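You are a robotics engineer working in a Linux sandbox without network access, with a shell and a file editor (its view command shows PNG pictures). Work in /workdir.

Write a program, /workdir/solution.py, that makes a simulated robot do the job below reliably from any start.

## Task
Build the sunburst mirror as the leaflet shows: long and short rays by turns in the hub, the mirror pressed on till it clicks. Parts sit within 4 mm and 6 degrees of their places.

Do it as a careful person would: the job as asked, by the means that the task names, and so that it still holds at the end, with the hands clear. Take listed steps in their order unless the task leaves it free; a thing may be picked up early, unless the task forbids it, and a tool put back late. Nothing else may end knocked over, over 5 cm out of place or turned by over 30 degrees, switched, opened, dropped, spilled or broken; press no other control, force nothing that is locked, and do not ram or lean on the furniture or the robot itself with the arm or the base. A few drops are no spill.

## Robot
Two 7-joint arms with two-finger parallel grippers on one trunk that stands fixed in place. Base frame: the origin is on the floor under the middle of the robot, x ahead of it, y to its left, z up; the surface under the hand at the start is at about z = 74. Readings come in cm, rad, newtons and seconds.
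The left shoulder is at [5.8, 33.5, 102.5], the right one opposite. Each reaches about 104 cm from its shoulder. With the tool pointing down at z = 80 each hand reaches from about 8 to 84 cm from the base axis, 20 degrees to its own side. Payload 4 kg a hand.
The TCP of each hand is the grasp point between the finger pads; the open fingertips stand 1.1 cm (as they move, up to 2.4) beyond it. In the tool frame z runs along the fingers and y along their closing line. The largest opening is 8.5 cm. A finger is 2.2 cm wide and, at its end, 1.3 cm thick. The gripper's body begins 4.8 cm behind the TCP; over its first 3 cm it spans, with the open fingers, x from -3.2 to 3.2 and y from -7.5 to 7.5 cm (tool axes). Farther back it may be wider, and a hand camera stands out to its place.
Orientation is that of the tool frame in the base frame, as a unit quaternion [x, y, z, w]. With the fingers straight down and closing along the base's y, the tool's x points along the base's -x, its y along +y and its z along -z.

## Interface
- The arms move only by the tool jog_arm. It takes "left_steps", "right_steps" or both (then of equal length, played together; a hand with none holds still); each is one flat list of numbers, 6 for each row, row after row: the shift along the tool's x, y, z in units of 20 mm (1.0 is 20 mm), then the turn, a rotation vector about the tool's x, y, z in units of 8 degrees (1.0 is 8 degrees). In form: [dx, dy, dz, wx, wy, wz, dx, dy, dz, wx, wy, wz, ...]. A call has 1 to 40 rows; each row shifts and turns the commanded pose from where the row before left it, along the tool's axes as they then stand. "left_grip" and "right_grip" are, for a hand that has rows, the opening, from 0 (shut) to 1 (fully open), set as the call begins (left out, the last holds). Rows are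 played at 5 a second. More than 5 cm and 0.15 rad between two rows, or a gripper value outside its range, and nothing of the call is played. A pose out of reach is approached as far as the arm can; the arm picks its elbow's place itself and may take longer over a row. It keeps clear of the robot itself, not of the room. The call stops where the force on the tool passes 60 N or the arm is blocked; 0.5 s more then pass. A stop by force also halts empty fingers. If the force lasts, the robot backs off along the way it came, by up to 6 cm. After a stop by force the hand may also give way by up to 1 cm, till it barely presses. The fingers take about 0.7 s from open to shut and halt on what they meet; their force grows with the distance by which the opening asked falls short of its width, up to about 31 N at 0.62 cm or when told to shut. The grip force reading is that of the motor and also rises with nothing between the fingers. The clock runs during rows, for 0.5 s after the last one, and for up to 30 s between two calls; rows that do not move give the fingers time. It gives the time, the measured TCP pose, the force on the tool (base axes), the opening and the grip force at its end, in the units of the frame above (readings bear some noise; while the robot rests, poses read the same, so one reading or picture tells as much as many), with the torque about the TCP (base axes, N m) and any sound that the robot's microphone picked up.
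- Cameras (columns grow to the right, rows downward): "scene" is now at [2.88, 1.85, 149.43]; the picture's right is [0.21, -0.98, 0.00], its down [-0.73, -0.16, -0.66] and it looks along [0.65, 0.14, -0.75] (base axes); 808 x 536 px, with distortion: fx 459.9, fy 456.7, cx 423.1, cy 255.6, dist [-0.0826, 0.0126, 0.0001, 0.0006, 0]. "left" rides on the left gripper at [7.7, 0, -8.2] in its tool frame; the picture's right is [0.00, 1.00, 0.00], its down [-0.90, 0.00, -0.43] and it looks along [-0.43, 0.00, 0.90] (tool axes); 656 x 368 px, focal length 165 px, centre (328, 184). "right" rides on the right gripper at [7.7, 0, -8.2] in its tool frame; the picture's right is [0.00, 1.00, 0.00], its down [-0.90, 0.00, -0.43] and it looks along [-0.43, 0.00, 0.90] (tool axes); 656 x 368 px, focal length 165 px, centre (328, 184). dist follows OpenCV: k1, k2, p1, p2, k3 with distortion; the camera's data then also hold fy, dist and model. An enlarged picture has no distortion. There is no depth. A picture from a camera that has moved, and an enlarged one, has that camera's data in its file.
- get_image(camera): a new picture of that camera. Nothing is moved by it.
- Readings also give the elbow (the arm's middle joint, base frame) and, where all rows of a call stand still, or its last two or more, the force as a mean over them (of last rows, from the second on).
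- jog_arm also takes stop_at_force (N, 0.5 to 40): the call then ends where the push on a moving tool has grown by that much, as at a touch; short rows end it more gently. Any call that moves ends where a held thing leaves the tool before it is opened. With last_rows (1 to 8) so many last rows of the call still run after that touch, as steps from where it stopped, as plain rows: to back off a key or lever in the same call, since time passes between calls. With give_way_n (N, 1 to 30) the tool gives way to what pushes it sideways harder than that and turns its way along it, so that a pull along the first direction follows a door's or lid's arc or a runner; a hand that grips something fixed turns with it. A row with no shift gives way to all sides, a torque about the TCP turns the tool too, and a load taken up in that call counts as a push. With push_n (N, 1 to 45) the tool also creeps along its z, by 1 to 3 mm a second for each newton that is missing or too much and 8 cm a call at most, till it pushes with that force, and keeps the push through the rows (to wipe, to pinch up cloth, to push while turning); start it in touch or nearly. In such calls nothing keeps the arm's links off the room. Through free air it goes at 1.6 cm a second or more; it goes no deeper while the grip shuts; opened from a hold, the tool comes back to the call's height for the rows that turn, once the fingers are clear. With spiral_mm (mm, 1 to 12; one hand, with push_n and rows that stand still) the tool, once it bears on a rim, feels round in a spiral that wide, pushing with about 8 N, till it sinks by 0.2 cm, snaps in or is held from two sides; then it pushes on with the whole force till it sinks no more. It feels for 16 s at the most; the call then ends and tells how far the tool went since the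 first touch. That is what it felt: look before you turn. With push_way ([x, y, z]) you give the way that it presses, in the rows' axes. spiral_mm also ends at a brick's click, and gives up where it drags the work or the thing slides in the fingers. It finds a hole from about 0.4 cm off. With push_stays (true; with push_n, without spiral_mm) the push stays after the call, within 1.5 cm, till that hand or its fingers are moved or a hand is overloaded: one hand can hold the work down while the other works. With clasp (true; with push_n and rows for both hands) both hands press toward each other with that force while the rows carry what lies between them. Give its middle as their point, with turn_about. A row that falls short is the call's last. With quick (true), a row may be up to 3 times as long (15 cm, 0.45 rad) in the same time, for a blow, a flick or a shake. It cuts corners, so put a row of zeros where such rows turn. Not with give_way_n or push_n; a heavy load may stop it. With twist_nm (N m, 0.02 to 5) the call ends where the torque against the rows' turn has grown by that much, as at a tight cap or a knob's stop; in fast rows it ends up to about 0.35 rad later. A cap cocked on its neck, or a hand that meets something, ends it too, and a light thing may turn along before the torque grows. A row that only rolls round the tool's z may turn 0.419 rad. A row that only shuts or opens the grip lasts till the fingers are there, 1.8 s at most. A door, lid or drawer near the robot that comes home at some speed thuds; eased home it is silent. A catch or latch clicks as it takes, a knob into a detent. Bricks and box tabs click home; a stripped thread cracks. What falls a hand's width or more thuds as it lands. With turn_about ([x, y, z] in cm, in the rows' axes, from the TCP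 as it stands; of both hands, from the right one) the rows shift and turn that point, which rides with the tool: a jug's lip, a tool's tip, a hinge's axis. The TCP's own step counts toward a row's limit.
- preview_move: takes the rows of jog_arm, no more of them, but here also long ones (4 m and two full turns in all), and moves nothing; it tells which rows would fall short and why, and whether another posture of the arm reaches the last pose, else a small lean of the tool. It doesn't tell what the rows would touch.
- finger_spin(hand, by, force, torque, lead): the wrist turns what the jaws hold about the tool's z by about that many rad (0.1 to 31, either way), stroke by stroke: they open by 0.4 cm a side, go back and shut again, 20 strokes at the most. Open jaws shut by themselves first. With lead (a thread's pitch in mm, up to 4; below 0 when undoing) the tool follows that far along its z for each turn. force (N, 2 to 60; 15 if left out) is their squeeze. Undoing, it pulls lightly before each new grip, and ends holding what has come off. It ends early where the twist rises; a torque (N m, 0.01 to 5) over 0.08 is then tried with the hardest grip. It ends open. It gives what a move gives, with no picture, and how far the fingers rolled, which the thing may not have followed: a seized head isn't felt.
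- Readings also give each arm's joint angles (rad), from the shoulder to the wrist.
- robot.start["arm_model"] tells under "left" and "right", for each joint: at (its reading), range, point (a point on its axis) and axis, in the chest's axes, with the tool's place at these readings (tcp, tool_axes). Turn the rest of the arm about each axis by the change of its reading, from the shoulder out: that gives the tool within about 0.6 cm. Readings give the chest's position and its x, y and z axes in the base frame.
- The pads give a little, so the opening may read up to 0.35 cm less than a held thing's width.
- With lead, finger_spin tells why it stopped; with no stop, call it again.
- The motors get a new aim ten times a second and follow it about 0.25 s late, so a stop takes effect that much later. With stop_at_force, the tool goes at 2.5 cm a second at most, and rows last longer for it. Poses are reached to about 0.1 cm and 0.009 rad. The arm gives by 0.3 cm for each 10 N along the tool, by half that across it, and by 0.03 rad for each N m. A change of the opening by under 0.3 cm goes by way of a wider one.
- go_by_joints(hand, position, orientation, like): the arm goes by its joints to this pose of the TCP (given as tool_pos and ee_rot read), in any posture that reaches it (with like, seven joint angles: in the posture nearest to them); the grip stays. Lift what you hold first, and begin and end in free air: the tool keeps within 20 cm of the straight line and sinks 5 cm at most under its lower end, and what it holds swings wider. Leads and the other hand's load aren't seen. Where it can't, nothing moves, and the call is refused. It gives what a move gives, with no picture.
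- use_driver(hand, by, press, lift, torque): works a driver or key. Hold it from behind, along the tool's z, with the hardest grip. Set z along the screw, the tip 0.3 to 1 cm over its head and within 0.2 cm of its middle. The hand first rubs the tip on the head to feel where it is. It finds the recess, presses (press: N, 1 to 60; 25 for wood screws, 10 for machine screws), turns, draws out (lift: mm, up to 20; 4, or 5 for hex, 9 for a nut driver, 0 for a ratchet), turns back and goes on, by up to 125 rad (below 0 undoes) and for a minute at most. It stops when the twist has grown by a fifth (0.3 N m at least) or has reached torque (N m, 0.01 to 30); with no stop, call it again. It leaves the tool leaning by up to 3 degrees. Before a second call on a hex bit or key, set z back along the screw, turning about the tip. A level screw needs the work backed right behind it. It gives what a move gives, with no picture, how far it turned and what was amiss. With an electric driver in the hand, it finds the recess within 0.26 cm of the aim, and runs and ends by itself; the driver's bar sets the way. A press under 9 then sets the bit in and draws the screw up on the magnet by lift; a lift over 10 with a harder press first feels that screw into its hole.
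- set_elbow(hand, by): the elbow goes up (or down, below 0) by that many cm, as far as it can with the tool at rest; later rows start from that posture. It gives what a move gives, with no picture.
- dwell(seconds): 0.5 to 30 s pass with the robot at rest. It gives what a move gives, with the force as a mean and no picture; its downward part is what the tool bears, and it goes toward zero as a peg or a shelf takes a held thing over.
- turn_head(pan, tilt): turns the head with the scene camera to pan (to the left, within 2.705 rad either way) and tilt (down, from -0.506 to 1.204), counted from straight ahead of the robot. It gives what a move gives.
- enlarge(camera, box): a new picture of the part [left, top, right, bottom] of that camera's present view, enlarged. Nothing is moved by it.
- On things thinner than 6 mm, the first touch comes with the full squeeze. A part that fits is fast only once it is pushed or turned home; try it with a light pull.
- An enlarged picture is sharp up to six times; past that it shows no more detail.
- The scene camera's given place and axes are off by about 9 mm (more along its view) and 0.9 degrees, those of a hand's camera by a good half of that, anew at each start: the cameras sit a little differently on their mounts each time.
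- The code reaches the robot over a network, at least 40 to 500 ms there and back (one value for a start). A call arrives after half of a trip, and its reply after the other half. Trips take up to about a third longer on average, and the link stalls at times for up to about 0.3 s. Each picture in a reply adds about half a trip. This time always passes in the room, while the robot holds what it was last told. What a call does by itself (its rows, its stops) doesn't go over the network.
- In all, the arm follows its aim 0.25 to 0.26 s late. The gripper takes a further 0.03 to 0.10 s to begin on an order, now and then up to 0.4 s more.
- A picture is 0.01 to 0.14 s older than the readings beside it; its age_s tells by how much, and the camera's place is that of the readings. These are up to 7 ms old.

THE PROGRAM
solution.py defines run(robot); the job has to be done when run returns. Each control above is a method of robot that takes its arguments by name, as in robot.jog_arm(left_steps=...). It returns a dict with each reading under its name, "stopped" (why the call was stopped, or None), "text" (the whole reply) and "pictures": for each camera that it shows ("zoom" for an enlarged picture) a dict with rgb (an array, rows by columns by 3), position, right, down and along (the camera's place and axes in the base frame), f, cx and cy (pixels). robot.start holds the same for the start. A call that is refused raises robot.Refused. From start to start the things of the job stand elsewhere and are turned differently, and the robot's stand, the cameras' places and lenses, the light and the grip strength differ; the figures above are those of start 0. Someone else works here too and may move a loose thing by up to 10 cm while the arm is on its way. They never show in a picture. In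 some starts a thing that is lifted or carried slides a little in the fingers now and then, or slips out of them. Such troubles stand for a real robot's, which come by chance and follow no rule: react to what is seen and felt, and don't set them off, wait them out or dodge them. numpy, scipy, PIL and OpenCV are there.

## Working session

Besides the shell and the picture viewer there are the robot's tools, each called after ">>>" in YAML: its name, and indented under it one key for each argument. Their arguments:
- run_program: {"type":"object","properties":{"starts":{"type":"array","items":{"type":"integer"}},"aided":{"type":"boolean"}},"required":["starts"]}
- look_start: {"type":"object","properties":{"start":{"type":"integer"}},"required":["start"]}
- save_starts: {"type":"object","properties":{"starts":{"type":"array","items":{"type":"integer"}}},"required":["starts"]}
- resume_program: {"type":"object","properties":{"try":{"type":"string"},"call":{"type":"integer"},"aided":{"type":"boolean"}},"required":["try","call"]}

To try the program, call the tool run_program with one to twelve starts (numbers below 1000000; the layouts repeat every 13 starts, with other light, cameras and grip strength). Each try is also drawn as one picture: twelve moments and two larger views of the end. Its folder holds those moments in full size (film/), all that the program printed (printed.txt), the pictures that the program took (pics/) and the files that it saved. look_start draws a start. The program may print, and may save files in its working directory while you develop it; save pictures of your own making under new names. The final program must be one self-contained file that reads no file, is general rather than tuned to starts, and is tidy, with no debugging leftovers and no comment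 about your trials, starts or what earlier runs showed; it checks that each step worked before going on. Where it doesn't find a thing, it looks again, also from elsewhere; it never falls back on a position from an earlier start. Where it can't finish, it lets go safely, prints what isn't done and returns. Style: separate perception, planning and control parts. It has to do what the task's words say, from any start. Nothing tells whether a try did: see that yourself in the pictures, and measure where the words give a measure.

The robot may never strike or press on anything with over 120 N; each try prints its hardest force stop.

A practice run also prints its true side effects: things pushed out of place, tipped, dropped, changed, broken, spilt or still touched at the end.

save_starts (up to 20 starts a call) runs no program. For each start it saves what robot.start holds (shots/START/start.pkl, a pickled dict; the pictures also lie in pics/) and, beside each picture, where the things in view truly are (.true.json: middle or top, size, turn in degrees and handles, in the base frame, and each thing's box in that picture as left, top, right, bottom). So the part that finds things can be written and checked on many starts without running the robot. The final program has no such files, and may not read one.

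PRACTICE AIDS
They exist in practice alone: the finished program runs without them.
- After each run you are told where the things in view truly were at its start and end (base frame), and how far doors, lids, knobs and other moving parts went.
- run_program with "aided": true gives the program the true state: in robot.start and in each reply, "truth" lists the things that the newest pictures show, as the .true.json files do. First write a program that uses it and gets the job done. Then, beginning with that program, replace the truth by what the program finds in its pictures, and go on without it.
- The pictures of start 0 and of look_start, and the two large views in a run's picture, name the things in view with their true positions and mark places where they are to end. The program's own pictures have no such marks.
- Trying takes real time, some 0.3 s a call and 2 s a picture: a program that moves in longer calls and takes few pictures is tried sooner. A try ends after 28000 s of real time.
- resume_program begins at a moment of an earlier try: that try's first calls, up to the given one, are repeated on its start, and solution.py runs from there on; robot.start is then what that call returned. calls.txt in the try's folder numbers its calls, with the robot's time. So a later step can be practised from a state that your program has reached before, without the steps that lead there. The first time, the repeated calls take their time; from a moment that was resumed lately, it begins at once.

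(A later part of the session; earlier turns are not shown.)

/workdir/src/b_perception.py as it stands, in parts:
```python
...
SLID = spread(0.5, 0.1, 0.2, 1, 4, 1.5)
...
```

```bash
cd /workdir && cat > dev/sb.sh <<'EOF'
#!/bin/sh
# sb.sh RUN : each setback with what was seen round it
for d in /workdir/runs/$1_start*; do
grep -v drift $d/log.txt | grep -E "PLAN|SETBACK|review|SLID|DEADEND|SEARCH|took|!" | grep -v go_by_joints | grep -B${B:-1} -A1 -E "SETBACK|DEADEND|SEARCH" | sed -E "s/ +/ /g; s/\[ /[/g; s/ \]/]/g; s/ -?0\. -?0\.\]/]/g; s/<run_path>.Setback: //; s/ x\[.*roll/ roll/; s/^/${d##*start}/" | cut -c1-${W:-170}; done
EOF
chmod +x dev/sb.sh; B=2 dev/sb.sh 023
```

```text
43 38.3 SETBACK the hub is not where it was seen
43 87.0 review [10] +long [75.37 24.22 75.5] [-169.] 0.88; +short [72.01 -8.99 75.5] [-86.] 0.92; +short [61.25 -0.82 75.5] [152.] 0.90; +short [54. -7.09 75.5] [89.] 0.6
43--
43 560.0 took v108 1.4 short [71.84 -9.11 75.5] [-86.] 0.80 off [0.08 0. 0.04]
43 563.4 held v109 0.76 SLID [0.82 -0. 1.58] [0.01 17.17 -0.17]
43 563.4 SETBACK the short ray cannot be seated as it lies in the fingers
43 589.6 review [113, 114] -short [65.43 -4.19 75.5] [-89.] 0.40; +short [65.42 -2.9 75.5] [-88.] 0.97
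46 301.8 took v57 1.38 long [77.39 33.15 75.5] [-32.] 0.83 off [-0.13 -0. -0.06]
46 331.0 PLAN v66 left short [58.27 -4.42 75.5] [-5.] 0.93 -> seat [64.91 16.06 75.5] 101 cost 0.0 grasp [4.55 0. 2.67] roll 0.00
46 344.6 SETBACK the short ray has moved
46 352.1 review [68, 69] +short [58.83 -11.56 75.5] [51.] 0.92
50 131.1 review [20, 21] +short [66.41 -11. 75.5] [-163.] 0.95; +short [68.82 -0.7 75.5] [172.] 0.95; +short [53.91 -2.18 75.3] [114. 7. -5.] 0.88; +short [82.23 -14.1 75
50 131.1 PLAN v22 left long [59.4 21.12 75.5] [96.] 0.92 -> seat [65.71 20.19 75.5] 158 cost 0.0 grasp [6.2 0. 2.67] roll 0.00
50 149.4 SETBACK the long ray has moved
50 154.4 review [24, 25] +long [65.93 17.68 75.5] [104.] 0.92
51 155.3 took v24 1.41 long [59.11 27.56 75.5] [79.] 0.82 off [-0.11 0.02 -0.07]
51 182.1 PLAN v33 left long [66.83 12.41 75.5] [5.] 0.86 -> seat [69.54 7.14 75.5] 90 cost 0.4 grasp [6.2 0. 2.67] roll 0.00
51 194.4 SETBACK the long ray has moved
51 201.8 review [35, 36] +long [63.97 19.89 75.5] [-11.] 0.91
```

```bash
cd /workdir && wc -l src/*.py && cat dev/build.sh && cat src/a_model.py
```

```text
  244 src/a_model.py
  511 src/b_perception.py
  558 src/c_planning.py
  213 src/d_control.py
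  427 src/e_job.py
 1953 total
#!/bin/sh
cd /workdir; cat src/[a-e]_*.py > solution.py; [ "$1" = final ] || cat dev/hooks.py >> solution.py
mkdir -p /tmp/chk && cp solution.py /tmp/chk/ && cd /tmp/chk && python3 -c "import solution" && wc -l solution.py
"""Builds the sunburst mirror: four long rays, four short rays, then the mirror.

The file has five parts: geometry and part models, perception, planning, control and the
job itself.  Lengths are in cm, angles in rad and poses are 4 x 4 matrices in the base frame.
"""
import itertools
from collections import Counter
from contextlib import suppress
from dataclasses import dataclass

import cv2
import numpy as np
from scipy.optimize import least_squares
from scipy.spatial.transform import Rotation

# ======================================================================================
# Geometry and part models
# ======================================================================================

DEG = np.pi / 180
UP = np.array([0.0, 0.0, 1.0])
NOWHERE = np.empty((0, 4))     # an empty footprint

TABLE_Z = 74.0
BOARD_Z = 74.8
BOARD_HALF = np.array([15.0, 34.0])
LEAFLET_HALF, LEAFLET_LEAN = 21.0, 29 * DEG

SLOT_ANGLE = 45 * DEG
SEAT_RADIUS = 1.9       # from the hub's axis to the tail end of a seated ray
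HUB_TOP = 1.5           # top of the hub's blocks, on which the mirror comes to rest
PEG_TOP = 2.2
TALLEST = 2.3           # nothing that lies on the board is higher


def make_pose(position=(0, 0, 0), turn=(0, 0, 0)):
    """Pose from a position and a rotation vector."""
    pose = np.eye(4)
    pose[:3, :3] = Rotation.from_rotvec(turn).as_matrix()
    pose[:3, 3] = position
    return pose


def level_pose(x, y, z, yaw):
    return make_pose((x, y, z), (0, 0, yaw))


def shifted(pose, offset):
    return make_pose(offset) @ pose


def inverse(pose):
    return np.linalg.inv(pose)


def transform(pose, points):
    return np.asarray(points, float) @ pose[:3, :3].T + pose[:3, 3]


def turn_of(pose):
    return Rotation.from_matrix(pose[:3, :3]).as_rotvec()


def yaw_of(pose):
    return np.arctan2(pose[1, 0], pose[0, 0])


def tilt_of(pose):
    return np.arccos(np.clip(pose[2, 2], -1, 1))


def wrap(angle, period=2 * np.pi):
    return (angle + period / 2) % period - period / 2


def norm(vectors):
    return np.linalg.norm(vectors, axis=-1)


def circle(radius, corners, centre=(0, 0), phase=0.0):
    angles = phase + np.arange(corners) * 2 * np.pi / corners
    return np.asarray(centre) + radius * np.c_[np.cos(angles), np.sin(angles)]


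def bar(x0, x1, half_width):
    return np.array([[x0, -half_width], [x1, -half_width], [x1, half_width], [x0, half_width]])


def at_height(polygon, z):
    return np.c_[polygon, np.full(len(polygon), z)]


def prism(polygon, bottom, top, chamfer):
    """Corners of an upright convex prism with a chamfered top; the polygon runs anticlockwise."""
    edges = np.roll(polygon, -1, 0) - polygon
    after = np.c_[edges[:, 1], -edges[:, 0]] / norm(edges)[:, None]
    before = np.roll(after, 1, 0)
    inner = polygon - chamfer * (after + before) / (1 + (after * before).sum(1))[:, None]
    return np.vstack([at_height(polygon, bottom), at_height(polygon, top - chamfer),
                      at_height(inner, top)])


def stone(centre, z, radius=0.185, table=0.1, height=0.13, corners=10):
    return np.vstack([at_height(circle(radius, corners, centre), z),
                      at_height(circle(table, corners, centre), z + height)])


@dataclass(frozen=True, eq=False)
class Shape:
    """A part as convex pieces; its underside is at z = 0."""
    name: str
    solids: list        # pieces that make up its silhouette
    marks: list         # pieces seen against the part itself
    stones: list        # small marks that show only in close views
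    middle: np.ndarray
    discs: np.ndarray   # footprint, as rows of x, radius and height
    radius: float       # half of its greatest extent
    silver: bool = False


def hub_shape():
    half_block = np.array([[2.77, 0.46], [4.77, 0.46], [4.43, 1.835], [2.77, 1.147]])
    solids = [prism(circle(1.947, 8, phase=SLOT_ANGLE / 2), 0.38, HUB_TOP, 0.12)]
    stones = []
    for slot in range(8):
        turn = level_pose(0, 0, 0, slot * SLOT_ANGLE)
        for side in (1, -1):
            block = prism((half_block * [1, side])[::side], 0.38, HUB_TOP, 0.12)
            solids.append(transform(turn, block))
            stones += [transform(turn, stone((x, side * y), HUB_TOP, 0.175))
                       for x, y in ((3.468, 0.962), (4.147, 1.147))]
    peg = prism(circle(0.46, 16), HUB_TOP, PEG_TOP, 0.15)
    return Shape("hub", solids, [peg], stones, np.array([0, 0, 1.0]),
                 np.array([[0, 4.8, 1.65], [0, 0.5, PEG_TOP]]), 4.8)


def ray_shape(name, length, head_radius, stone_rows, silver):
    """A ray runs along x: foot, neck, body and the round head with its gem."""
    head = length - head_radius
    solids = [prism(bar(-0.02, 0.82, 0.66), 0.4, 1.4, 0.05),
              prism(bar(0.7, 3.1, 0.42), 0.4, 1.4, 0.05),
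              prism(bar(3.0, head, 0.7), 0, 1.4, 0.12),
              prism(circle(head_radius + 0.01, 28, (head, 0)), 0, 1.5, 0.15)]
    gem = stone((head, 0), 1.5, 0.745 * head_radius, 0.455 * head_radius, 0.44, 8)
    stones = [stone((3.4 + 0.52 * row, y), 1.4) for row in range(stone_rows) for y in (-0.275, 0.275)]
    discs = [[x, 0.75, 1.55] for x in np.arange(0.5, head - 1, 0.7)] + [[head, head_radius, 2.0]]
    tops = [at_height(bar(0.01, 0.79, 0.63), 1.4), at_height(bar(3.08, head - head_radius, 0.62), 1.4)]
    return Shape(name, solids, [gem], stones + ([] if silver else tops),
                 np.array([length / 2, 0, 0.7]), np.array(discs), length / 2, silver)


def mirror_shape():
    glass = at_height(circle(2.6, 40), 1.6)
    frame = prism(circle(2.9, 40), 0, 1.6, 0.15)
    return Shape("mirror", [frame], [glass], [],
                 np.array([0, 0, 0.8]), np.array([[0, 2.95, 1.6]]), 2.9)


HUB = hub_shape()
LONG = ray_shape("long ray", 11.4, 1.3, 11, silver=False)
SHORT = ray_shape("short ray", 8.0, 1.1, 5, silver=True)
MIRROR = mirror_shape()
RAYS = (LONG, SHORT)
KIT = {HUB: 1, LONG: 4, SHORT: 4, MIRROR: 1}


@dataclass(eq=False)
class Part:
    shape: Shape
    pose: np.ndarray
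    score: float = 0.0      # share of the model's outline that the pictures bear out
    seated: bool = False    # whether it was felt to go into its place

    @property
    def middle(self):
        return transform(self.pose, self.shape.middle)

    @property
    def head(self):
        """Middle of a ray's head; for a round part, its middle."""
        return transform(self.pose, [self.shape.discs[-1, 0], 0, self.shape.middle[2]])

    @property
    def ends(self):
        return transform(self.pose, self.shape.middle + np.outer((-1, 1), (self.shape.radius, 0, 0)))

    def pieces(self):
        return [transform(self.pose, piece) for piece in self.shape.solids + self.shape.marks]

    def footprint(self):
        """Rows of x, y, top and radius of upright cylinders that cover the part."""
        x, radius, height = self.shape.discs.T
        centres = transform(self.pose, np.c_[x, 0 * x, height / 2])
        return np.c_[centres[:, :2], centres[:, 2] + height / 2, radius]


def footprints(parts):
    return np.vstack([NOWHERE] + [part.footprint() for part in parts])


def spacing(discs, others):
    """Least horizontal gap between each footprint in `discs` and the footprint `others`."""
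    gaps = norm(discs[..., None, :2] - others[:, :2]) - discs[..., None, 3] - others[:, 3]
    return gaps.min((-1, -2), initial=99)


class Table:
    """The table with the felt board on it and the leaflet's stand behind that."""

    def __init__(self, board, leaflet=None):
        self.board = board          # pose of the board, with x along its short side
        self.leaflet = leaflet      # pose of the leaflet's bottom edge, with x pointing back

    @property
    def area(self):
        """The stretch of table that the parts are looked for on."""
        return self.board[:2, 3] - [21.5, 46], self.board[:2, 3] + [33, 46]

    def on_board(self, points):
        """How far inside the board's edge the points lie."""
        return (BOARD_HALF - np.abs(transform(inverse(self.board), points)[..., :2])).min(-1)

    def ground(self, points):
        return np.where(self.on_board(points) > -0.25, BOARD_Z, TABLE_Z)

    @property
    def leaflet_foot(self):
        """As long as the leaflet has not been seen, it may stand anywhere behind the board."""
        behind_board = self.board @ make_pose((BOARD_HALF[0] + 1, 0, TABLE_Z - BOARD_Z))
        return (behind_board, 99.0) if self.leaflet is None else (self.leaflet, LEAFLET_HALF)

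    def off_leaflet(self, points):
        """How far the points lie in front of the leaflet's face, and how far beside it."""
        foot, half_width = self.leaflet_foot
        x, y, z = np.moveaxis(transform(inverse(foot), points), -1, 0)
        return z * np.sin(LEAFLET_LEAN) - x * np.cos(LEAFLET_LEAN), np.abs(y) - half_width

    def leaflet_gap(self, points):
        return np.maximum(*self.off_leaflet(points)).min(-1)

    def withdrawn(self, point, berth):
        """The point, brought straight forward till it is `berth` in front of the leaflet's foot."""
        foot, _ = self.leaflet_foot
        return point - foot[:3, 0] * max(transform(inverse(foot), point)[0] + berth, 0)
```

```bash
cd /workdir && cat src/b_perception.py
```

```text
# ======================================================================================
# Perception
# ======================================================================================

def spread(along, across, height, roll, pitch, yaw):
    """How far a part may be from its expected pose, in its own axes (cm and degrees)."""
    return np.array([along, across, height, roll * DEG, pitch * DEG, yaw * DEG])


FLAT = spread(3, 3, 1e-4, 1e-3, 1e-3, 30)
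LYING = spread(3, 3, 0.4, 3, 5, 30)
SQUARED = spread(0.3, 0.3, 0.03, 1, 0.7, 3)
SLID = spread(0.5, 0.1, 0.2, 1, 4, 1.5)
HAND_MOUNT = spread(0.5, 0.5, 1, 0.6, 0.6, 0.6)
SCENE_MOUNT = spread(1, 1, 2, 1, 1, 1)
POOR_SCORE, GOOD_SCORE, SURE_SCORE = 0.45, 0.55, 0.68
HELD_SCORE = 0.8            # what a part should reach in a close view from the hand that holds it
TABLE_WARMTH = 0.16


def camera_pose(picture):
    """The camera's pose as the robot gives it."""
    pose = np.eye(4)
    axes = np.c_[picture["right"], picture["down"], picture["along"]]
    pose[:3, :3] = Rotation.from_matrix(axes).as_matrix()
    pose[:3, 3] = picture["position"]
    return pose


def colours_of(picture):
    """Warmth, greenness and brightness: ratios, so that they hardly depend on the light."""
    smooth = cv2.GaussianBlur(picture["rgb"].astype(np.float32), (0, 0), 0.6)
    red, green, blue = np.moveaxis(np.log(smooth + 12), 2, 0)
    return np.dstack([red - blue, green - (red + blue) / 2, 0.15 * (red + green + blue)])


def colour_cast(picture):
    """A camera's colour cast, from a picture in which the table is the brightest large thing."""
    colours = colours_of(picture).reshape(-1, 3)
    brightest = colours[colours[:, 2] >= np.percentile(colours[:, 2], 88)]
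    warmth, green, _ = np.median(brightest, 0)
    return np.array([warmth - TABLE_WARMTH, green, 0], np.float32)


class View:
    """An undistorted picture with its camera; `mount` corrects the camera's given pose."""

    def __init__(self, picture, mount, cast=0.0):
        self.given = camera_pose(picture)
        self.mount = mount
        self.tool = None        # for a hand's camera, the pose of the hand
        self.hidden = []        # convex pieces that block the view
        self.focal = picture["f"]
        self.centre = np.array([picture["cx"], picture["cy"]])
        self.colour = colours_of(picture) - cast
        self.size = np.array(self.colour.shape[1::-1])

    @property
    def mount(self):
        return inverse(self.given) @ self.pose

    @mount.setter
    def mount(self, mount):
        self.pose = self.given @ mount

    def local(self, points):
        return (np.asarray(points) - self.pose[:3, 3]) @ self.pose[:3, :3]

    def project(self, points):
        local = self.local(points)
        return self.centre + self.focal * local[..., :2] / np.maximum(local[..., 2:], 0.5)

    def scale(self, point):
        """Pixels for each cm at that point."""
        return self.focal / max(self.local(point)[2], 1.0)

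    def along_sight(self, point, z):
        """The point at height z that lies on the same line of sight."""
        eye = self.pose[:3, 3]
        return eye + (point - eye) * (z - eye[2]) / (point[2] - eye[2])

    def contains(self, pixels, margin=4):
        return ((pixels > margin) & (pixels < self.size - margin)).all(-1)

    def sample(self, pixels):
        pixels = (pixels - 0.5).astype(np.float32)
        return cv2.remap(self.colour, pixels[..., 0], pixels[..., 1], cv2.INTER_LINEAR,
                         borderMode=cv2.BORDER_REPLICATE)

    def paint(self, pieces, values):
        """An image in which each convex piece is filled with its value, the highest on top."""
        image = np.zeros(self.size[::-1], np.float32)
        for value, piece in sorted(zip(values, pieces), key=lambda pair: pair[0]):
            hull = cv2.convexHull(self.project(piece).astype(np.float32))
            cv2.fillConvexPoly(image, np.round((hull - 0.5) * 16).astype(np.int32), float(value), shift=4)
        return image

    def cover(self, pieces):
        return self.paint(pieces, [1] * len(pieces)) > 0

    def blocked_heights(self, others=()):
        """For each pixel, the height up to which the hand or these parts hide an edge there."""
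        pieces = [piece for other in others for piece in other.pieces()]
        heights = [piece[:, 2].max() - 0.25 for piece in pieces] + [1000] * len(self.hidden)
        return cv2.dilate(self.paint(pieces + self.hidden, heights), np.ones((3, 3), np.uint8))


class TopMap:
    """A view redrawn as seen from straight above, true for things at height z."""
    STEP = 0.125

    def __init__(self, view, area, z):
        (x0, y0), (x1, y1) = area
        x, y = np.meshgrid(np.arange(x0, x1, self.STEP), np.arange(y0, y1, self.STEP))
        self.origin, self.z = np.array([x0, y0]), z
        pixels = view.project(np.dstack([x, y, np.full_like(x, z)]))
        colour = view.sample(pixels) * view.contains(pixels, 0)[..., None]
        warmth, green = colour[..., 0], colour[..., 1]
        self.gold = (np.clip((warmth - 0.45) / 0.3, 0, 1) * (green > 0)).astype(np.float32)
        self.felt = (warmth < -0.1) & (np.abs(green) < 0.2)
        self.gems = {LONG: (green > 0.17) & (warmth < -0.2), SHORT: green < -0.2}

    def point(self, cell):
        return np.r_[self.origin + np.asarray(cell) * self.STEP, self.z]

    def blobs(self, mask, least, most):
        """Middle of each patch of a mask whose area lies between least and most."""
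        mask = cv2.morphologyEx(mask.astype(np.uint8), cv2.MORPH_CLOSE, np.ones((5, 5), np.uint8))
        found = []
        for contour in cv2.findContours(mask, cv2.RETR_EXTERNAL, cv2.CHAIN_APPROX_NONE)[0]:
            moments = cv2.moments(cv2.convexHull(contour))
            if least < moments["m00"] * self.STEP ** 2 < most:
                found.append(self.point(np.array([moments["m10"], moments["m01"]]) / moments["m00"]))
        return found

    def gold_rings(self, bands, count):
        """The best places for a pattern of rings, given as (inner, outer, weight of gold)."""
        reach = int(max(band[1] for band in bands) / self.STEP)
        radius = np.hypot(*np.mgrid[-reach:reach + 1, -reach:reach + 1]) * self.STEP
        kernel = np.zeros(radius.shape, np.float32)
        for inner, outer, weight in bands:
            ring = (radius >= inner) & (radius < outer)
            kernel[ring] = weight / ring.sum()
        response = cv2.filter2D(self.gold, -1, kernel, borderType=cv2.BORDER_CONSTANT)
        found = []
        for _ in range(count):
            _, best, _, cell = cv2.minMaxLoc(response)
            if best > 0.15:
                found.append(self.point(cell))
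                cv2.circle(response, cell, int(1.2 / self.STEP), 0, -1)
        return found


def outline(part, view, blocked=None, fine=True):
    """Points on the part's visible outline, with their pixels and outward normals."""
    shape = part.shape
    sight = view.pose[:3, 3] - part.middle
    close = fine and view.scale(part.middle) > 17 and sight @ part.pose[:3, 2] > 0.25 * norm(sight)
    # Silver walls mirror what they stand on, so that only the top faces show.
    solids = [solid[solid[:, 2] > 1] if shape.silver else solid for solid in shape.solids]
    pieces = [transform(part.pose, piece) for piece in solids + shape.marks + (shape.stones if close else [])]
    points, normals, is_solid = [], [], []
    for index, corners in enumerate(pieces):
        pixels = view.project(corners)
        start = cv2.convexHull(pixels.astype(np.float32), returnPoints=False)[:, 0]
        end = np.roll(start, -1)
        edges = pixels[end] - pixels[start]
        lengths = norm(edges) + 1e-9
        run = np.r_[0, np.cumsum(lengths)]
        count = int(np.clip(run[-1] / 3, 6, 160))
        where = (np.arange(count) + 0.5) * run[-1] / count
        edge = np.searchsorted(run, where) - 1
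        share = ((where - run[edge]) / lengths[edge])[:, None]
        points.append(corners[start[edge]] * (1 - share) + corners[end[edge]] * share)
        normals.append(np.c_[edges[edge, 1], -edges[edge, 0]] / lengths[edge, None])
        is_solid.append(np.full(count, index < len(shape.solids)))
    points, normals, is_solid = np.vstack(points), np.vstack(normals), np.concatenate(is_solid)
    pixels = view.project(points)
    keep = view.contains(pixels)
    column, row = np.clip(pixels + 2 * normals, 0, view.size - 1).astype(int).T
    keep &= ~is_solid | ~view.cover(pieces[:len(shape.solids) + len(shape.marks)])[row, column]
    if blocked is not None:
        keep &= points[:, 2] > blocked[row, column]
    return points[keep], pixels[keep], normals[keep]


def find_edges(view, pixels, normals, reach):
    """Offset and strength of the best colour edge within `reach` pixels along each normal."""
    steps = np.arange(-np.ceil(2 * reach) - 3, np.ceil(2 * reach) + 4) / 2
    line = pixels[:, None] + normals[:, None] * steps[:, None]
    aside = (normals[:, ::-1] * [1, -1])[:, None]
    profile = (view.sample(line + aside) + view.sample(line - aside)) / 2
    strength, steps = norm(profile[:, 4:] - profile[:, :-4]), steps[2:-2]
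    best = np.argmax((strength * np.exp(-0.5 * (steps / reach) ** 2))[:, 1:-1], 1) + 1
    before, peak, after = (strength[np.arange(len(best)), best + k] for k in (-1, 0, 1))
    bend = np.minimum(before - 2 * peak + after, -1e-6)
    return steps[best] + 0.5 * np.clip((before - after) / (2 * bend), -1, 1), peak


def agreement(part, view, blocked=None, slack=0.05, fine=True):
    """Share of the part's outline at which the picture has an edge, within `slack` cm."""
    _, pixels, normals = outline(part, view, blocked, fine)
    if len(pixels) < 25:
        return 0.0
    slack = max(slack * view.scale(part.middle), 0.9)
    offset, strength = find_edges(view, pixels, normals, 2.5 * slack)
    return float(np.mean(np.clip((strength - 0.04) / 0.12, 0, 1) / (1 + (offset / slack / 1.5) ** 4)))


def fit(guess, views, sigma, reach=0.5, others=(), mount_sigma=None):
    """Moves a part's model till its outline lies on the edges in the views.

    `sigma` ties the pose to the guess and `reach` is the first search distance.  With
    `mount_sigma` the mount that the views share is corrected along with the pose.
    """
    shape, pivot = guess.shape, make_pose(guess.shape.middle)
    part, change = Part(shape, guess.pose), np.zeros(12)
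    prior = 1 / np.r_[sigma, np.full(6, 1e-6) if mount_sigma is None else mount_sigma] ** 2
    first_mount = views[0].mount
    blocked = [view.blocked_heights(others) for view in views]
    rounds = max(int(np.log(reach / 0.07) / np.log(1.45)), 0) + 3
    for distance in reach / 1.45 ** np.arange(rounds):
        matrix, vector = np.diag(prior), -prior * change
        for view, mask in zip(views, blocked):
            points, pixels, normals = outline(part, view, mask, fine=distance < 0.2)
            if len(points) < 10:
                continue
            scale = view.scale(part.middle)
            search = max(max(distance, 0.08) * scale, 1.8)
            offset, strength = find_edges(view, pixels, normals, search)
            local = view.local(points)
            slope = np.c_[normals, -(normals * local[:, :2]).sum(1) / local[:, 2]] * view.focal / local[:, 2:]
            pull = slope @ view.pose[:3, :3].T @ part.pose[:3, :3]
            lever = transform(inverse(part.pose), points) - shape.middle
            jacobian = np.c_[pull, np.cross(lever, pull), -slope, -np.cross(local, slope)]
            weight = np.minimum(strength / 0.25, 1) / (1 + (2 * offset / search) ** 2) / search ** 2
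            matrix += jacobian.T @ (jacobian * weight[:, None])
            vector += jacobian.T @ (weight * offset)
        step = np.linalg.solve(matrix, vector)
        change += step
        part.pose = guess.pose @ pivot @ make_pose(change[:3], change[3:6]) @ inverse(pivot)
        if mount_sigma is not None:
            for view in views:
                view.mount = first_mount @ make_pose(change[6:9], change[9:])
    part.score = min(agreement(part, view, mask) for view, mask in zip(views, blocked))
    return part


def best_of(parts):
    return max(parts, key=lambda part: part.score)


def in_full_view(part, view):
    """Whether the view shows the whole part, large enough and from above."""
    pixels = view.project(transform(part.pose, np.vstack(part.shape.solids)))
    sight = view.pose[:3, 3] - part.middle
    if not view.contains(pixels).all() or sight[2] < 0.45 * norm(sight) or view.scale(part.middle) < 6:
        return False
    column, row = pixels.astype(int).T
    return view.cover(view.hidden)[row, column].mean() < 0.2


def is_drawn(point, view, table):
    """Whether what seems to lie at a point is only a drawing on the leaflet."""
    in_front, beside = table.off_leaflet(np.linspace(view.pose[:3, 3], point, 200))
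    return ((in_front < 0.7) & (beside < -0.3)).any()


def neighbours(part, parts):
    """Those of the parts that may hide some of this one."""
    return [other for other in parts if other is not part
            and norm(other.middle - part.middle) < other.shape.radius + part.shape.radius + 3]


def clearances(part, table):
    """Heights above the board or table of the corners of a part's underside."""
    corners = np.vstack(part.shape.solids)
    corners = transform(part.pose, corners[corners[:, 2] == corners[:, 2].min()] * [1, 1, 0])
    return corners[:, 2] - table.ground(corners)


def locate(guess, views, table, parts=(), reach=0.5):
    """A part's pose near a guess, measured in the first view.

    One view hardly tells depth and tilt, so the part counts as flat unless it lies across
    the board's edge or another part; even then it has to rest on something.
    """
    shape, view = guess.shape, views[0]
    others = neighbours(guess, parts)
    beside = footprints(part for part in parts if part is not guess and part.shape is not MIRROR)

    def laid_flat(part, reach):
        middle = view.along_sight(part.middle, BOARD_Z + HUB_TOP + shape.middle[2])
        if shape is not MIRROR or spacing(np.array([[*middle, 0.3]]), beside) > 0:
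            middle = view.along_sight(middle, table.ground(part.middle) + shape.middle[2])
        pose = level_pose(*middle, yaw_of(part.pose)) @ make_pose(-shape.middle)
        return fit(Part(shape, pose), [view], FLAT, reach, others)

    def stands_clear(part):
        return shape is HUB or spacing(part.footprint(), beside) > -0.25

    flat = laid_flat(guess, reach)
    if flat.score > SURE_SCORE and stands_clear(flat) and np.abs(clearances(flat, table)).max() < 0.1:
        return flat
    free = fit(guess, views, LYING, reach, others)
    flat = best_of([flat, laid_flat(free, 0.2)])
    gap = clearances(free, table).min()
    if gap < 0 or stands_clear(free):
        free.pose = shifted(free.pose, view.along_sight(free.middle, free.middle[2] - gap) - free.middle)
    free = fit(free, [view], FLAT, 0.15, others)
    corners = np.vstack(flat.pieces())
    in_board = ((table.on_board(corners) > 0.6) & (corners[:, 2] < BOARD_Z - 0.2)).any()
    return free if free.score > flat.score + (-0.1 if in_board else 0.06) else flat


def ray_by_head(shape, head, yaw, rise=0.0):
    """A ray with the top of its head at that point and its tail raised by `rise`."""
    pose = make_pose(head, (0, 0, yaw)) @ make_pose(turn=(0, rise, 0))
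    return Part(shape, pose @ make_pose((-shape.discs[-1, 0], 0, -1.7)))


def find_rays(view, top, table, shape, known):
    """Rays of one kind that show their gem: on the board, on the table or across an edge."""
    found = []
    for gem in top.blobs(top.gems[shape], 0.25, 6.0):
        if is_drawn(gem, view, table) or any(norm(view.along_sight(gem, part.head[2] + 1) - part.head) < 1.8
                                             for part in known if part.shape is shape):
            continue
        head = view.along_sight(gem, BOARD_Z + 1.7)
        yaws = np.arange(0, 360, 6) * DEG
        scores = [agreement(ray_by_head(shape, head, yaw), view, slack=0.2, fine=False) for yaw in yaws]
        peaks = [k for k in np.argsort(scores)[::-1]
                 if scores[k] >= max(scores[k - 1], scores[(k + 1) % len(yaws)])][:3]
        ray = best_of(fit(ray_by_head(shape, head, yaws[k]), [view], LYING) for k in peaks)
        slope = 0.8 / shape.radius
        tail = transform(ray.pose, [0.4, 0, 1.4])
        for z, rise in ((TABLE_Z, 0), (TABLE_Z + 0.2, 1.2 * slope), (BOARD_Z + 0.4, -slope),
                        (BOARD_Z, 1.6 * slope), (BOARD_Z + 1.5, -slope)):
            head = view.along_sight(gem, z + 1.7)
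            x, y, _ = head - view.along_sight(tail, z + 1.4 + np.sin(rise) * shape.discs[-1, 0])
            ray = best_of([ray, fit(ray_by_head(shape, head, np.arctan2(y, x), rise), [view], LYING)])
        found.append(ray)
    return found


def find_hub(view, top, known):
    found = []
    for point in top.gold_rings([(3.0, 4.6, 1.0), (5.8, 6.8, -0.7)], 2):
        guesses = [Part(HUB, level_pose(*point[:2], BOARD_Z, yaw)) for yaw in np.arange(0, 45, 7.5) * DEG]
        found.append(best_of(fit(guess, [view], spread(3, 3, 0.4, 1.5, 1.5, 30), 0.7, neighbours(guess, known))
                             for guess in guesses))
    return found


def find_mirror(view, top):
    found = []
    for point in top.gold_rings([(2.55, 2.95, 1.0), (0, 2.2, -1.0), (3.9, 4.6, -0.2)], 4):
        guesses = [Part(MIRROR, level_pose(*view.along_sight(point, z + 1.6)[:2], z, 0))
                   for z in (BOARD_Z, BOARD_Z + HUB_TOP)]
        found.append(best_of(fit(guess, [view], spread(3, 3, 0.4, 5, 5, 0.1), 0.7) for guess in guesses))
    return found


def is_new(part, parts):
    return all(norm(part.head - other.head) > 1.7 for other in parts if other.shape is part.shape)


def find_parts(view, table, area, shapes, known=()):
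    """The parts of these kinds that a view shows in an area ((x0, y0), (x1, y1)), known ones aside."""
    top = TopMap(view, area, BOARD_Z + HUB_TOP)
    parts = list(known)
    for shape in (LONG, SHORT, MIRROR, HUB):
        if shape not in shapes:
            continue
        found = (find_rays(view, top, table, shape, parts) if shape in RAYS else
                 find_mirror(view, top) if shape is MIRROR else find_hub(view, top, parts))
        for part in sorted(found, key=lambda part: -part.score):
            if (part.score > GOOD_SCORE and in_full_view(part, view) and not is_drawn(part.head, view, table)
                    and is_new(part, parts)):
                parts.append(part)
    return parts[len(known):]


def review(parts, views, table, area, held=None, slack=0.0):
    """Brings a list of parts up to date: a pose is kept while the views agree within `slack`."""
    faint = []
    for part in list(parts):
        view = next((view for view in views if in_full_view(part, view)), None)
        if part is held or view is None:
            continue

        def shift_to(other):
            return norm(view.project(other.ends) - view.project(part.ends)).max() / view.scale(part.middle)

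        if part.seated:
            again = fit(part, [view], FLAT, 0.5, neighbours(part, parts))
            part.seated = again.score > POOR_SCORE and shift_to(again) < 1
        if not part.seated:
            again = locate(part, [view], table, parts)
        part.score = again.score
        if again.score < GOOD_SCORE and not part.seated:
            parts.remove(part)
            faint += [again] * (again.score > POOR_SCORE)
        elif shift_to(again) >= slack:
            part.pose = again.pose
    for view in views:
        def wanted(shape):
            return shape in RAYS or all(part.shape is not shape for part in parts)

        for part in find_parts(view, table, area, list(filter(wanted, KIT)), parts):
            if wanted(part.shape):
                parts.append(locate(part, [view], table, parts, 0.25))
    parts += [part for part in faint if part.shape in RAYS and is_new(part, parts)]


def find_board(view, area):
    """Pose of the felt board, with x along its short side, or None."""
    top = TopMap(view, area, BOARD_Z)
    felt = cv2.morphologyEx(top.felt.astype(np.uint8), cv2.MORPH_OPEN, np.ones((9, 9), np.uint8))
    contours = cv2.findContours(felt, cv2.RETR_EXTERNAL, cv2.CHAIN_APPROX_SIMPLE)[0]
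    if not contours:
        return None
    cell, size, angle = cv2.minAreaRect(max(contours, key=cv2.contourArea))
    if np.abs(np.sort(size) * top.STEP / 2 / BOARD_HALF - 1).max() > 0.2:
        return None
    return level_pose(*top.point(cell), wrap(angle * DEG + (size[0] > size[1]) * np.pi / 2, np.pi))


def find_leaflet(view, board):
    """Pose of the leaflet's bottom edge, a long dark line behind the board, or None."""
    step = 0.25
    x, y = np.meshgrid(np.arange(1, 18, step) + BOARD_HALF[0], np.arange(-38, 38, step), indexing="ij")
    best, leaflet = 0.02, None
    for yaw in np.arange(-15, 15.1, 0.5) * DEG:
        frame = board @ level_pose(0, 0, TABLE_Z - BOARD_Z, yaw)
        before, on, behind = (view.sample(view.project(transform(frame, np.dstack([x + shift, y, 0 * x]))))[..., 2]
                              for shift in (-1, 0, 1))
        dip = np.minimum(before, behind) - on
        line = cv2.blur(0.1 * np.tanh(dip / 0.1), (int(2 * LEAFLET_HALF / step), 1), borderType=cv2.BORDER_CONSTANT)
        cell = np.unravel_index(line.argmax(), line.shape)
        if line[cell] > best:
            best, leaflet = line[cell], frame @ make_pose((x[cell], y[cell], 0))
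    return leaflet


def follow_held(expected, view, others=()):
    """A held part's pose in a view from the same hand, also where it has slid in the fingers."""
    steady = fit(expected, [view], FLAT * [0.07, 0.03, 1, 1, 1, 0.03], 0.12, others)
    if steady.score > expected.score - 0.06:
        return steady
    # The pads leave it free only in their own plane.
    pivot = view.tool @ make_pose((0, 0, 1.5))
    slides = [pivot @ make_pose((x, 0, z), (0, turn * DEG, 0)) @ inverse(pivot) @ expected.pose
              for x, z, turn in itertools.product(np.arange(-1, 1.1, 0.25), (-0.3, 0, 0.3, 0.6),
                                                  (-24, -16, -8, 0, 8, 16, 24))]
    blocked = view.blocked_heights(others)
    slides.sort(key=lambda pose: -agreement(Part(expected.shape, pose), view, blocked, 0.12))
    slid = best_of(fit(Part(expected.shape, pose), [view], SLID, 0.2, others) for pose in slides[:8])
    slid = best_of([slid, fit(slid, [view], SLID, 0.1, others)])
    # The farther it would have slid, the plainer the picture has to show it.
    return slid if slid.score > steady.score + 0.06 + 0.05 * norm(slid.ends - steady.ends).max() else steady


def best_mount(errors, sigma):
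    """The camera mount that makes `errors(mount)`, in cm, least."""
    def residuals(change):
        return np.r_[np.ravel(errors(make_pose(change[:3], change[3:]))) / 0.1, change / sigma]

    change = least_squares(residuals, np.zeros(6), loss="soft_l1", x_scale=sigma).x
    return make_pose(change[:3], change[3:])


def calibrate_hand(views, sightings):
    """Corrects the mount in views of one flat-lying part; returns that part."""
    seen = [view.local(part.middle) for view, part in zip(views, sightings)]

    def places(mount):
        return np.array([transform(view.given @ mount, point) for view, point in zip(views, seen)])

    shape = sightings[0].shape
    height = BOARD_Z + shape.middle[2]
    mount = best_mount(lambda mount: places(mount) - [*places(mount).mean(0)[:2], height], HAND_MOUNT)
    for view in views:
        view.mount = mount
    pose = level_pose(*places(mount).mean(0)[:2], height, yaw_of(sightings[0].pose))
    part = Part(shape, pose @ make_pose(-shape.middle))
    for reach in (0.6, 0.2):
        part = fit(part, views, FLAT, reach, mount_sigma=HAND_MOUNT)
    return part


def calibrate_scene(view, sightings, parts):
    """The scene camera's mount, from its sightings of parts that the hands have measured."""
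    def partner(part, offset):
        return min((seen for seen in sightings if seen.shape is part.shape), default=None,
                   key=lambda seen: norm(seen.head - offset - part.head))

    def pairs_for(offset):
        pairs = [(partner(part, offset), part) for part in parts]
        return [(seen, part) for seen, part in pairs if seen and norm((seen.head - offset - part.head)[:2]) < 2.5]

    offsets = [seen.head - part.head for seen in sightings for part in parts if seen.shape is part.shape]
    pairs = max((pairs_for(offset) for offset in offsets if norm(offset) < 9), key=len, default=[])
    if len(pairs) < 2:
        return None
    sights = view.local([seen.head for seen, _ in pairs])
    sights /= norm(sights)[:, None]
    heads = [part.head for _, part in pairs]
    return best_mount(lambda mount: np.cross(sights, transform(inverse(view.given @ mount), heads)), SCENE_MOUNT)
```

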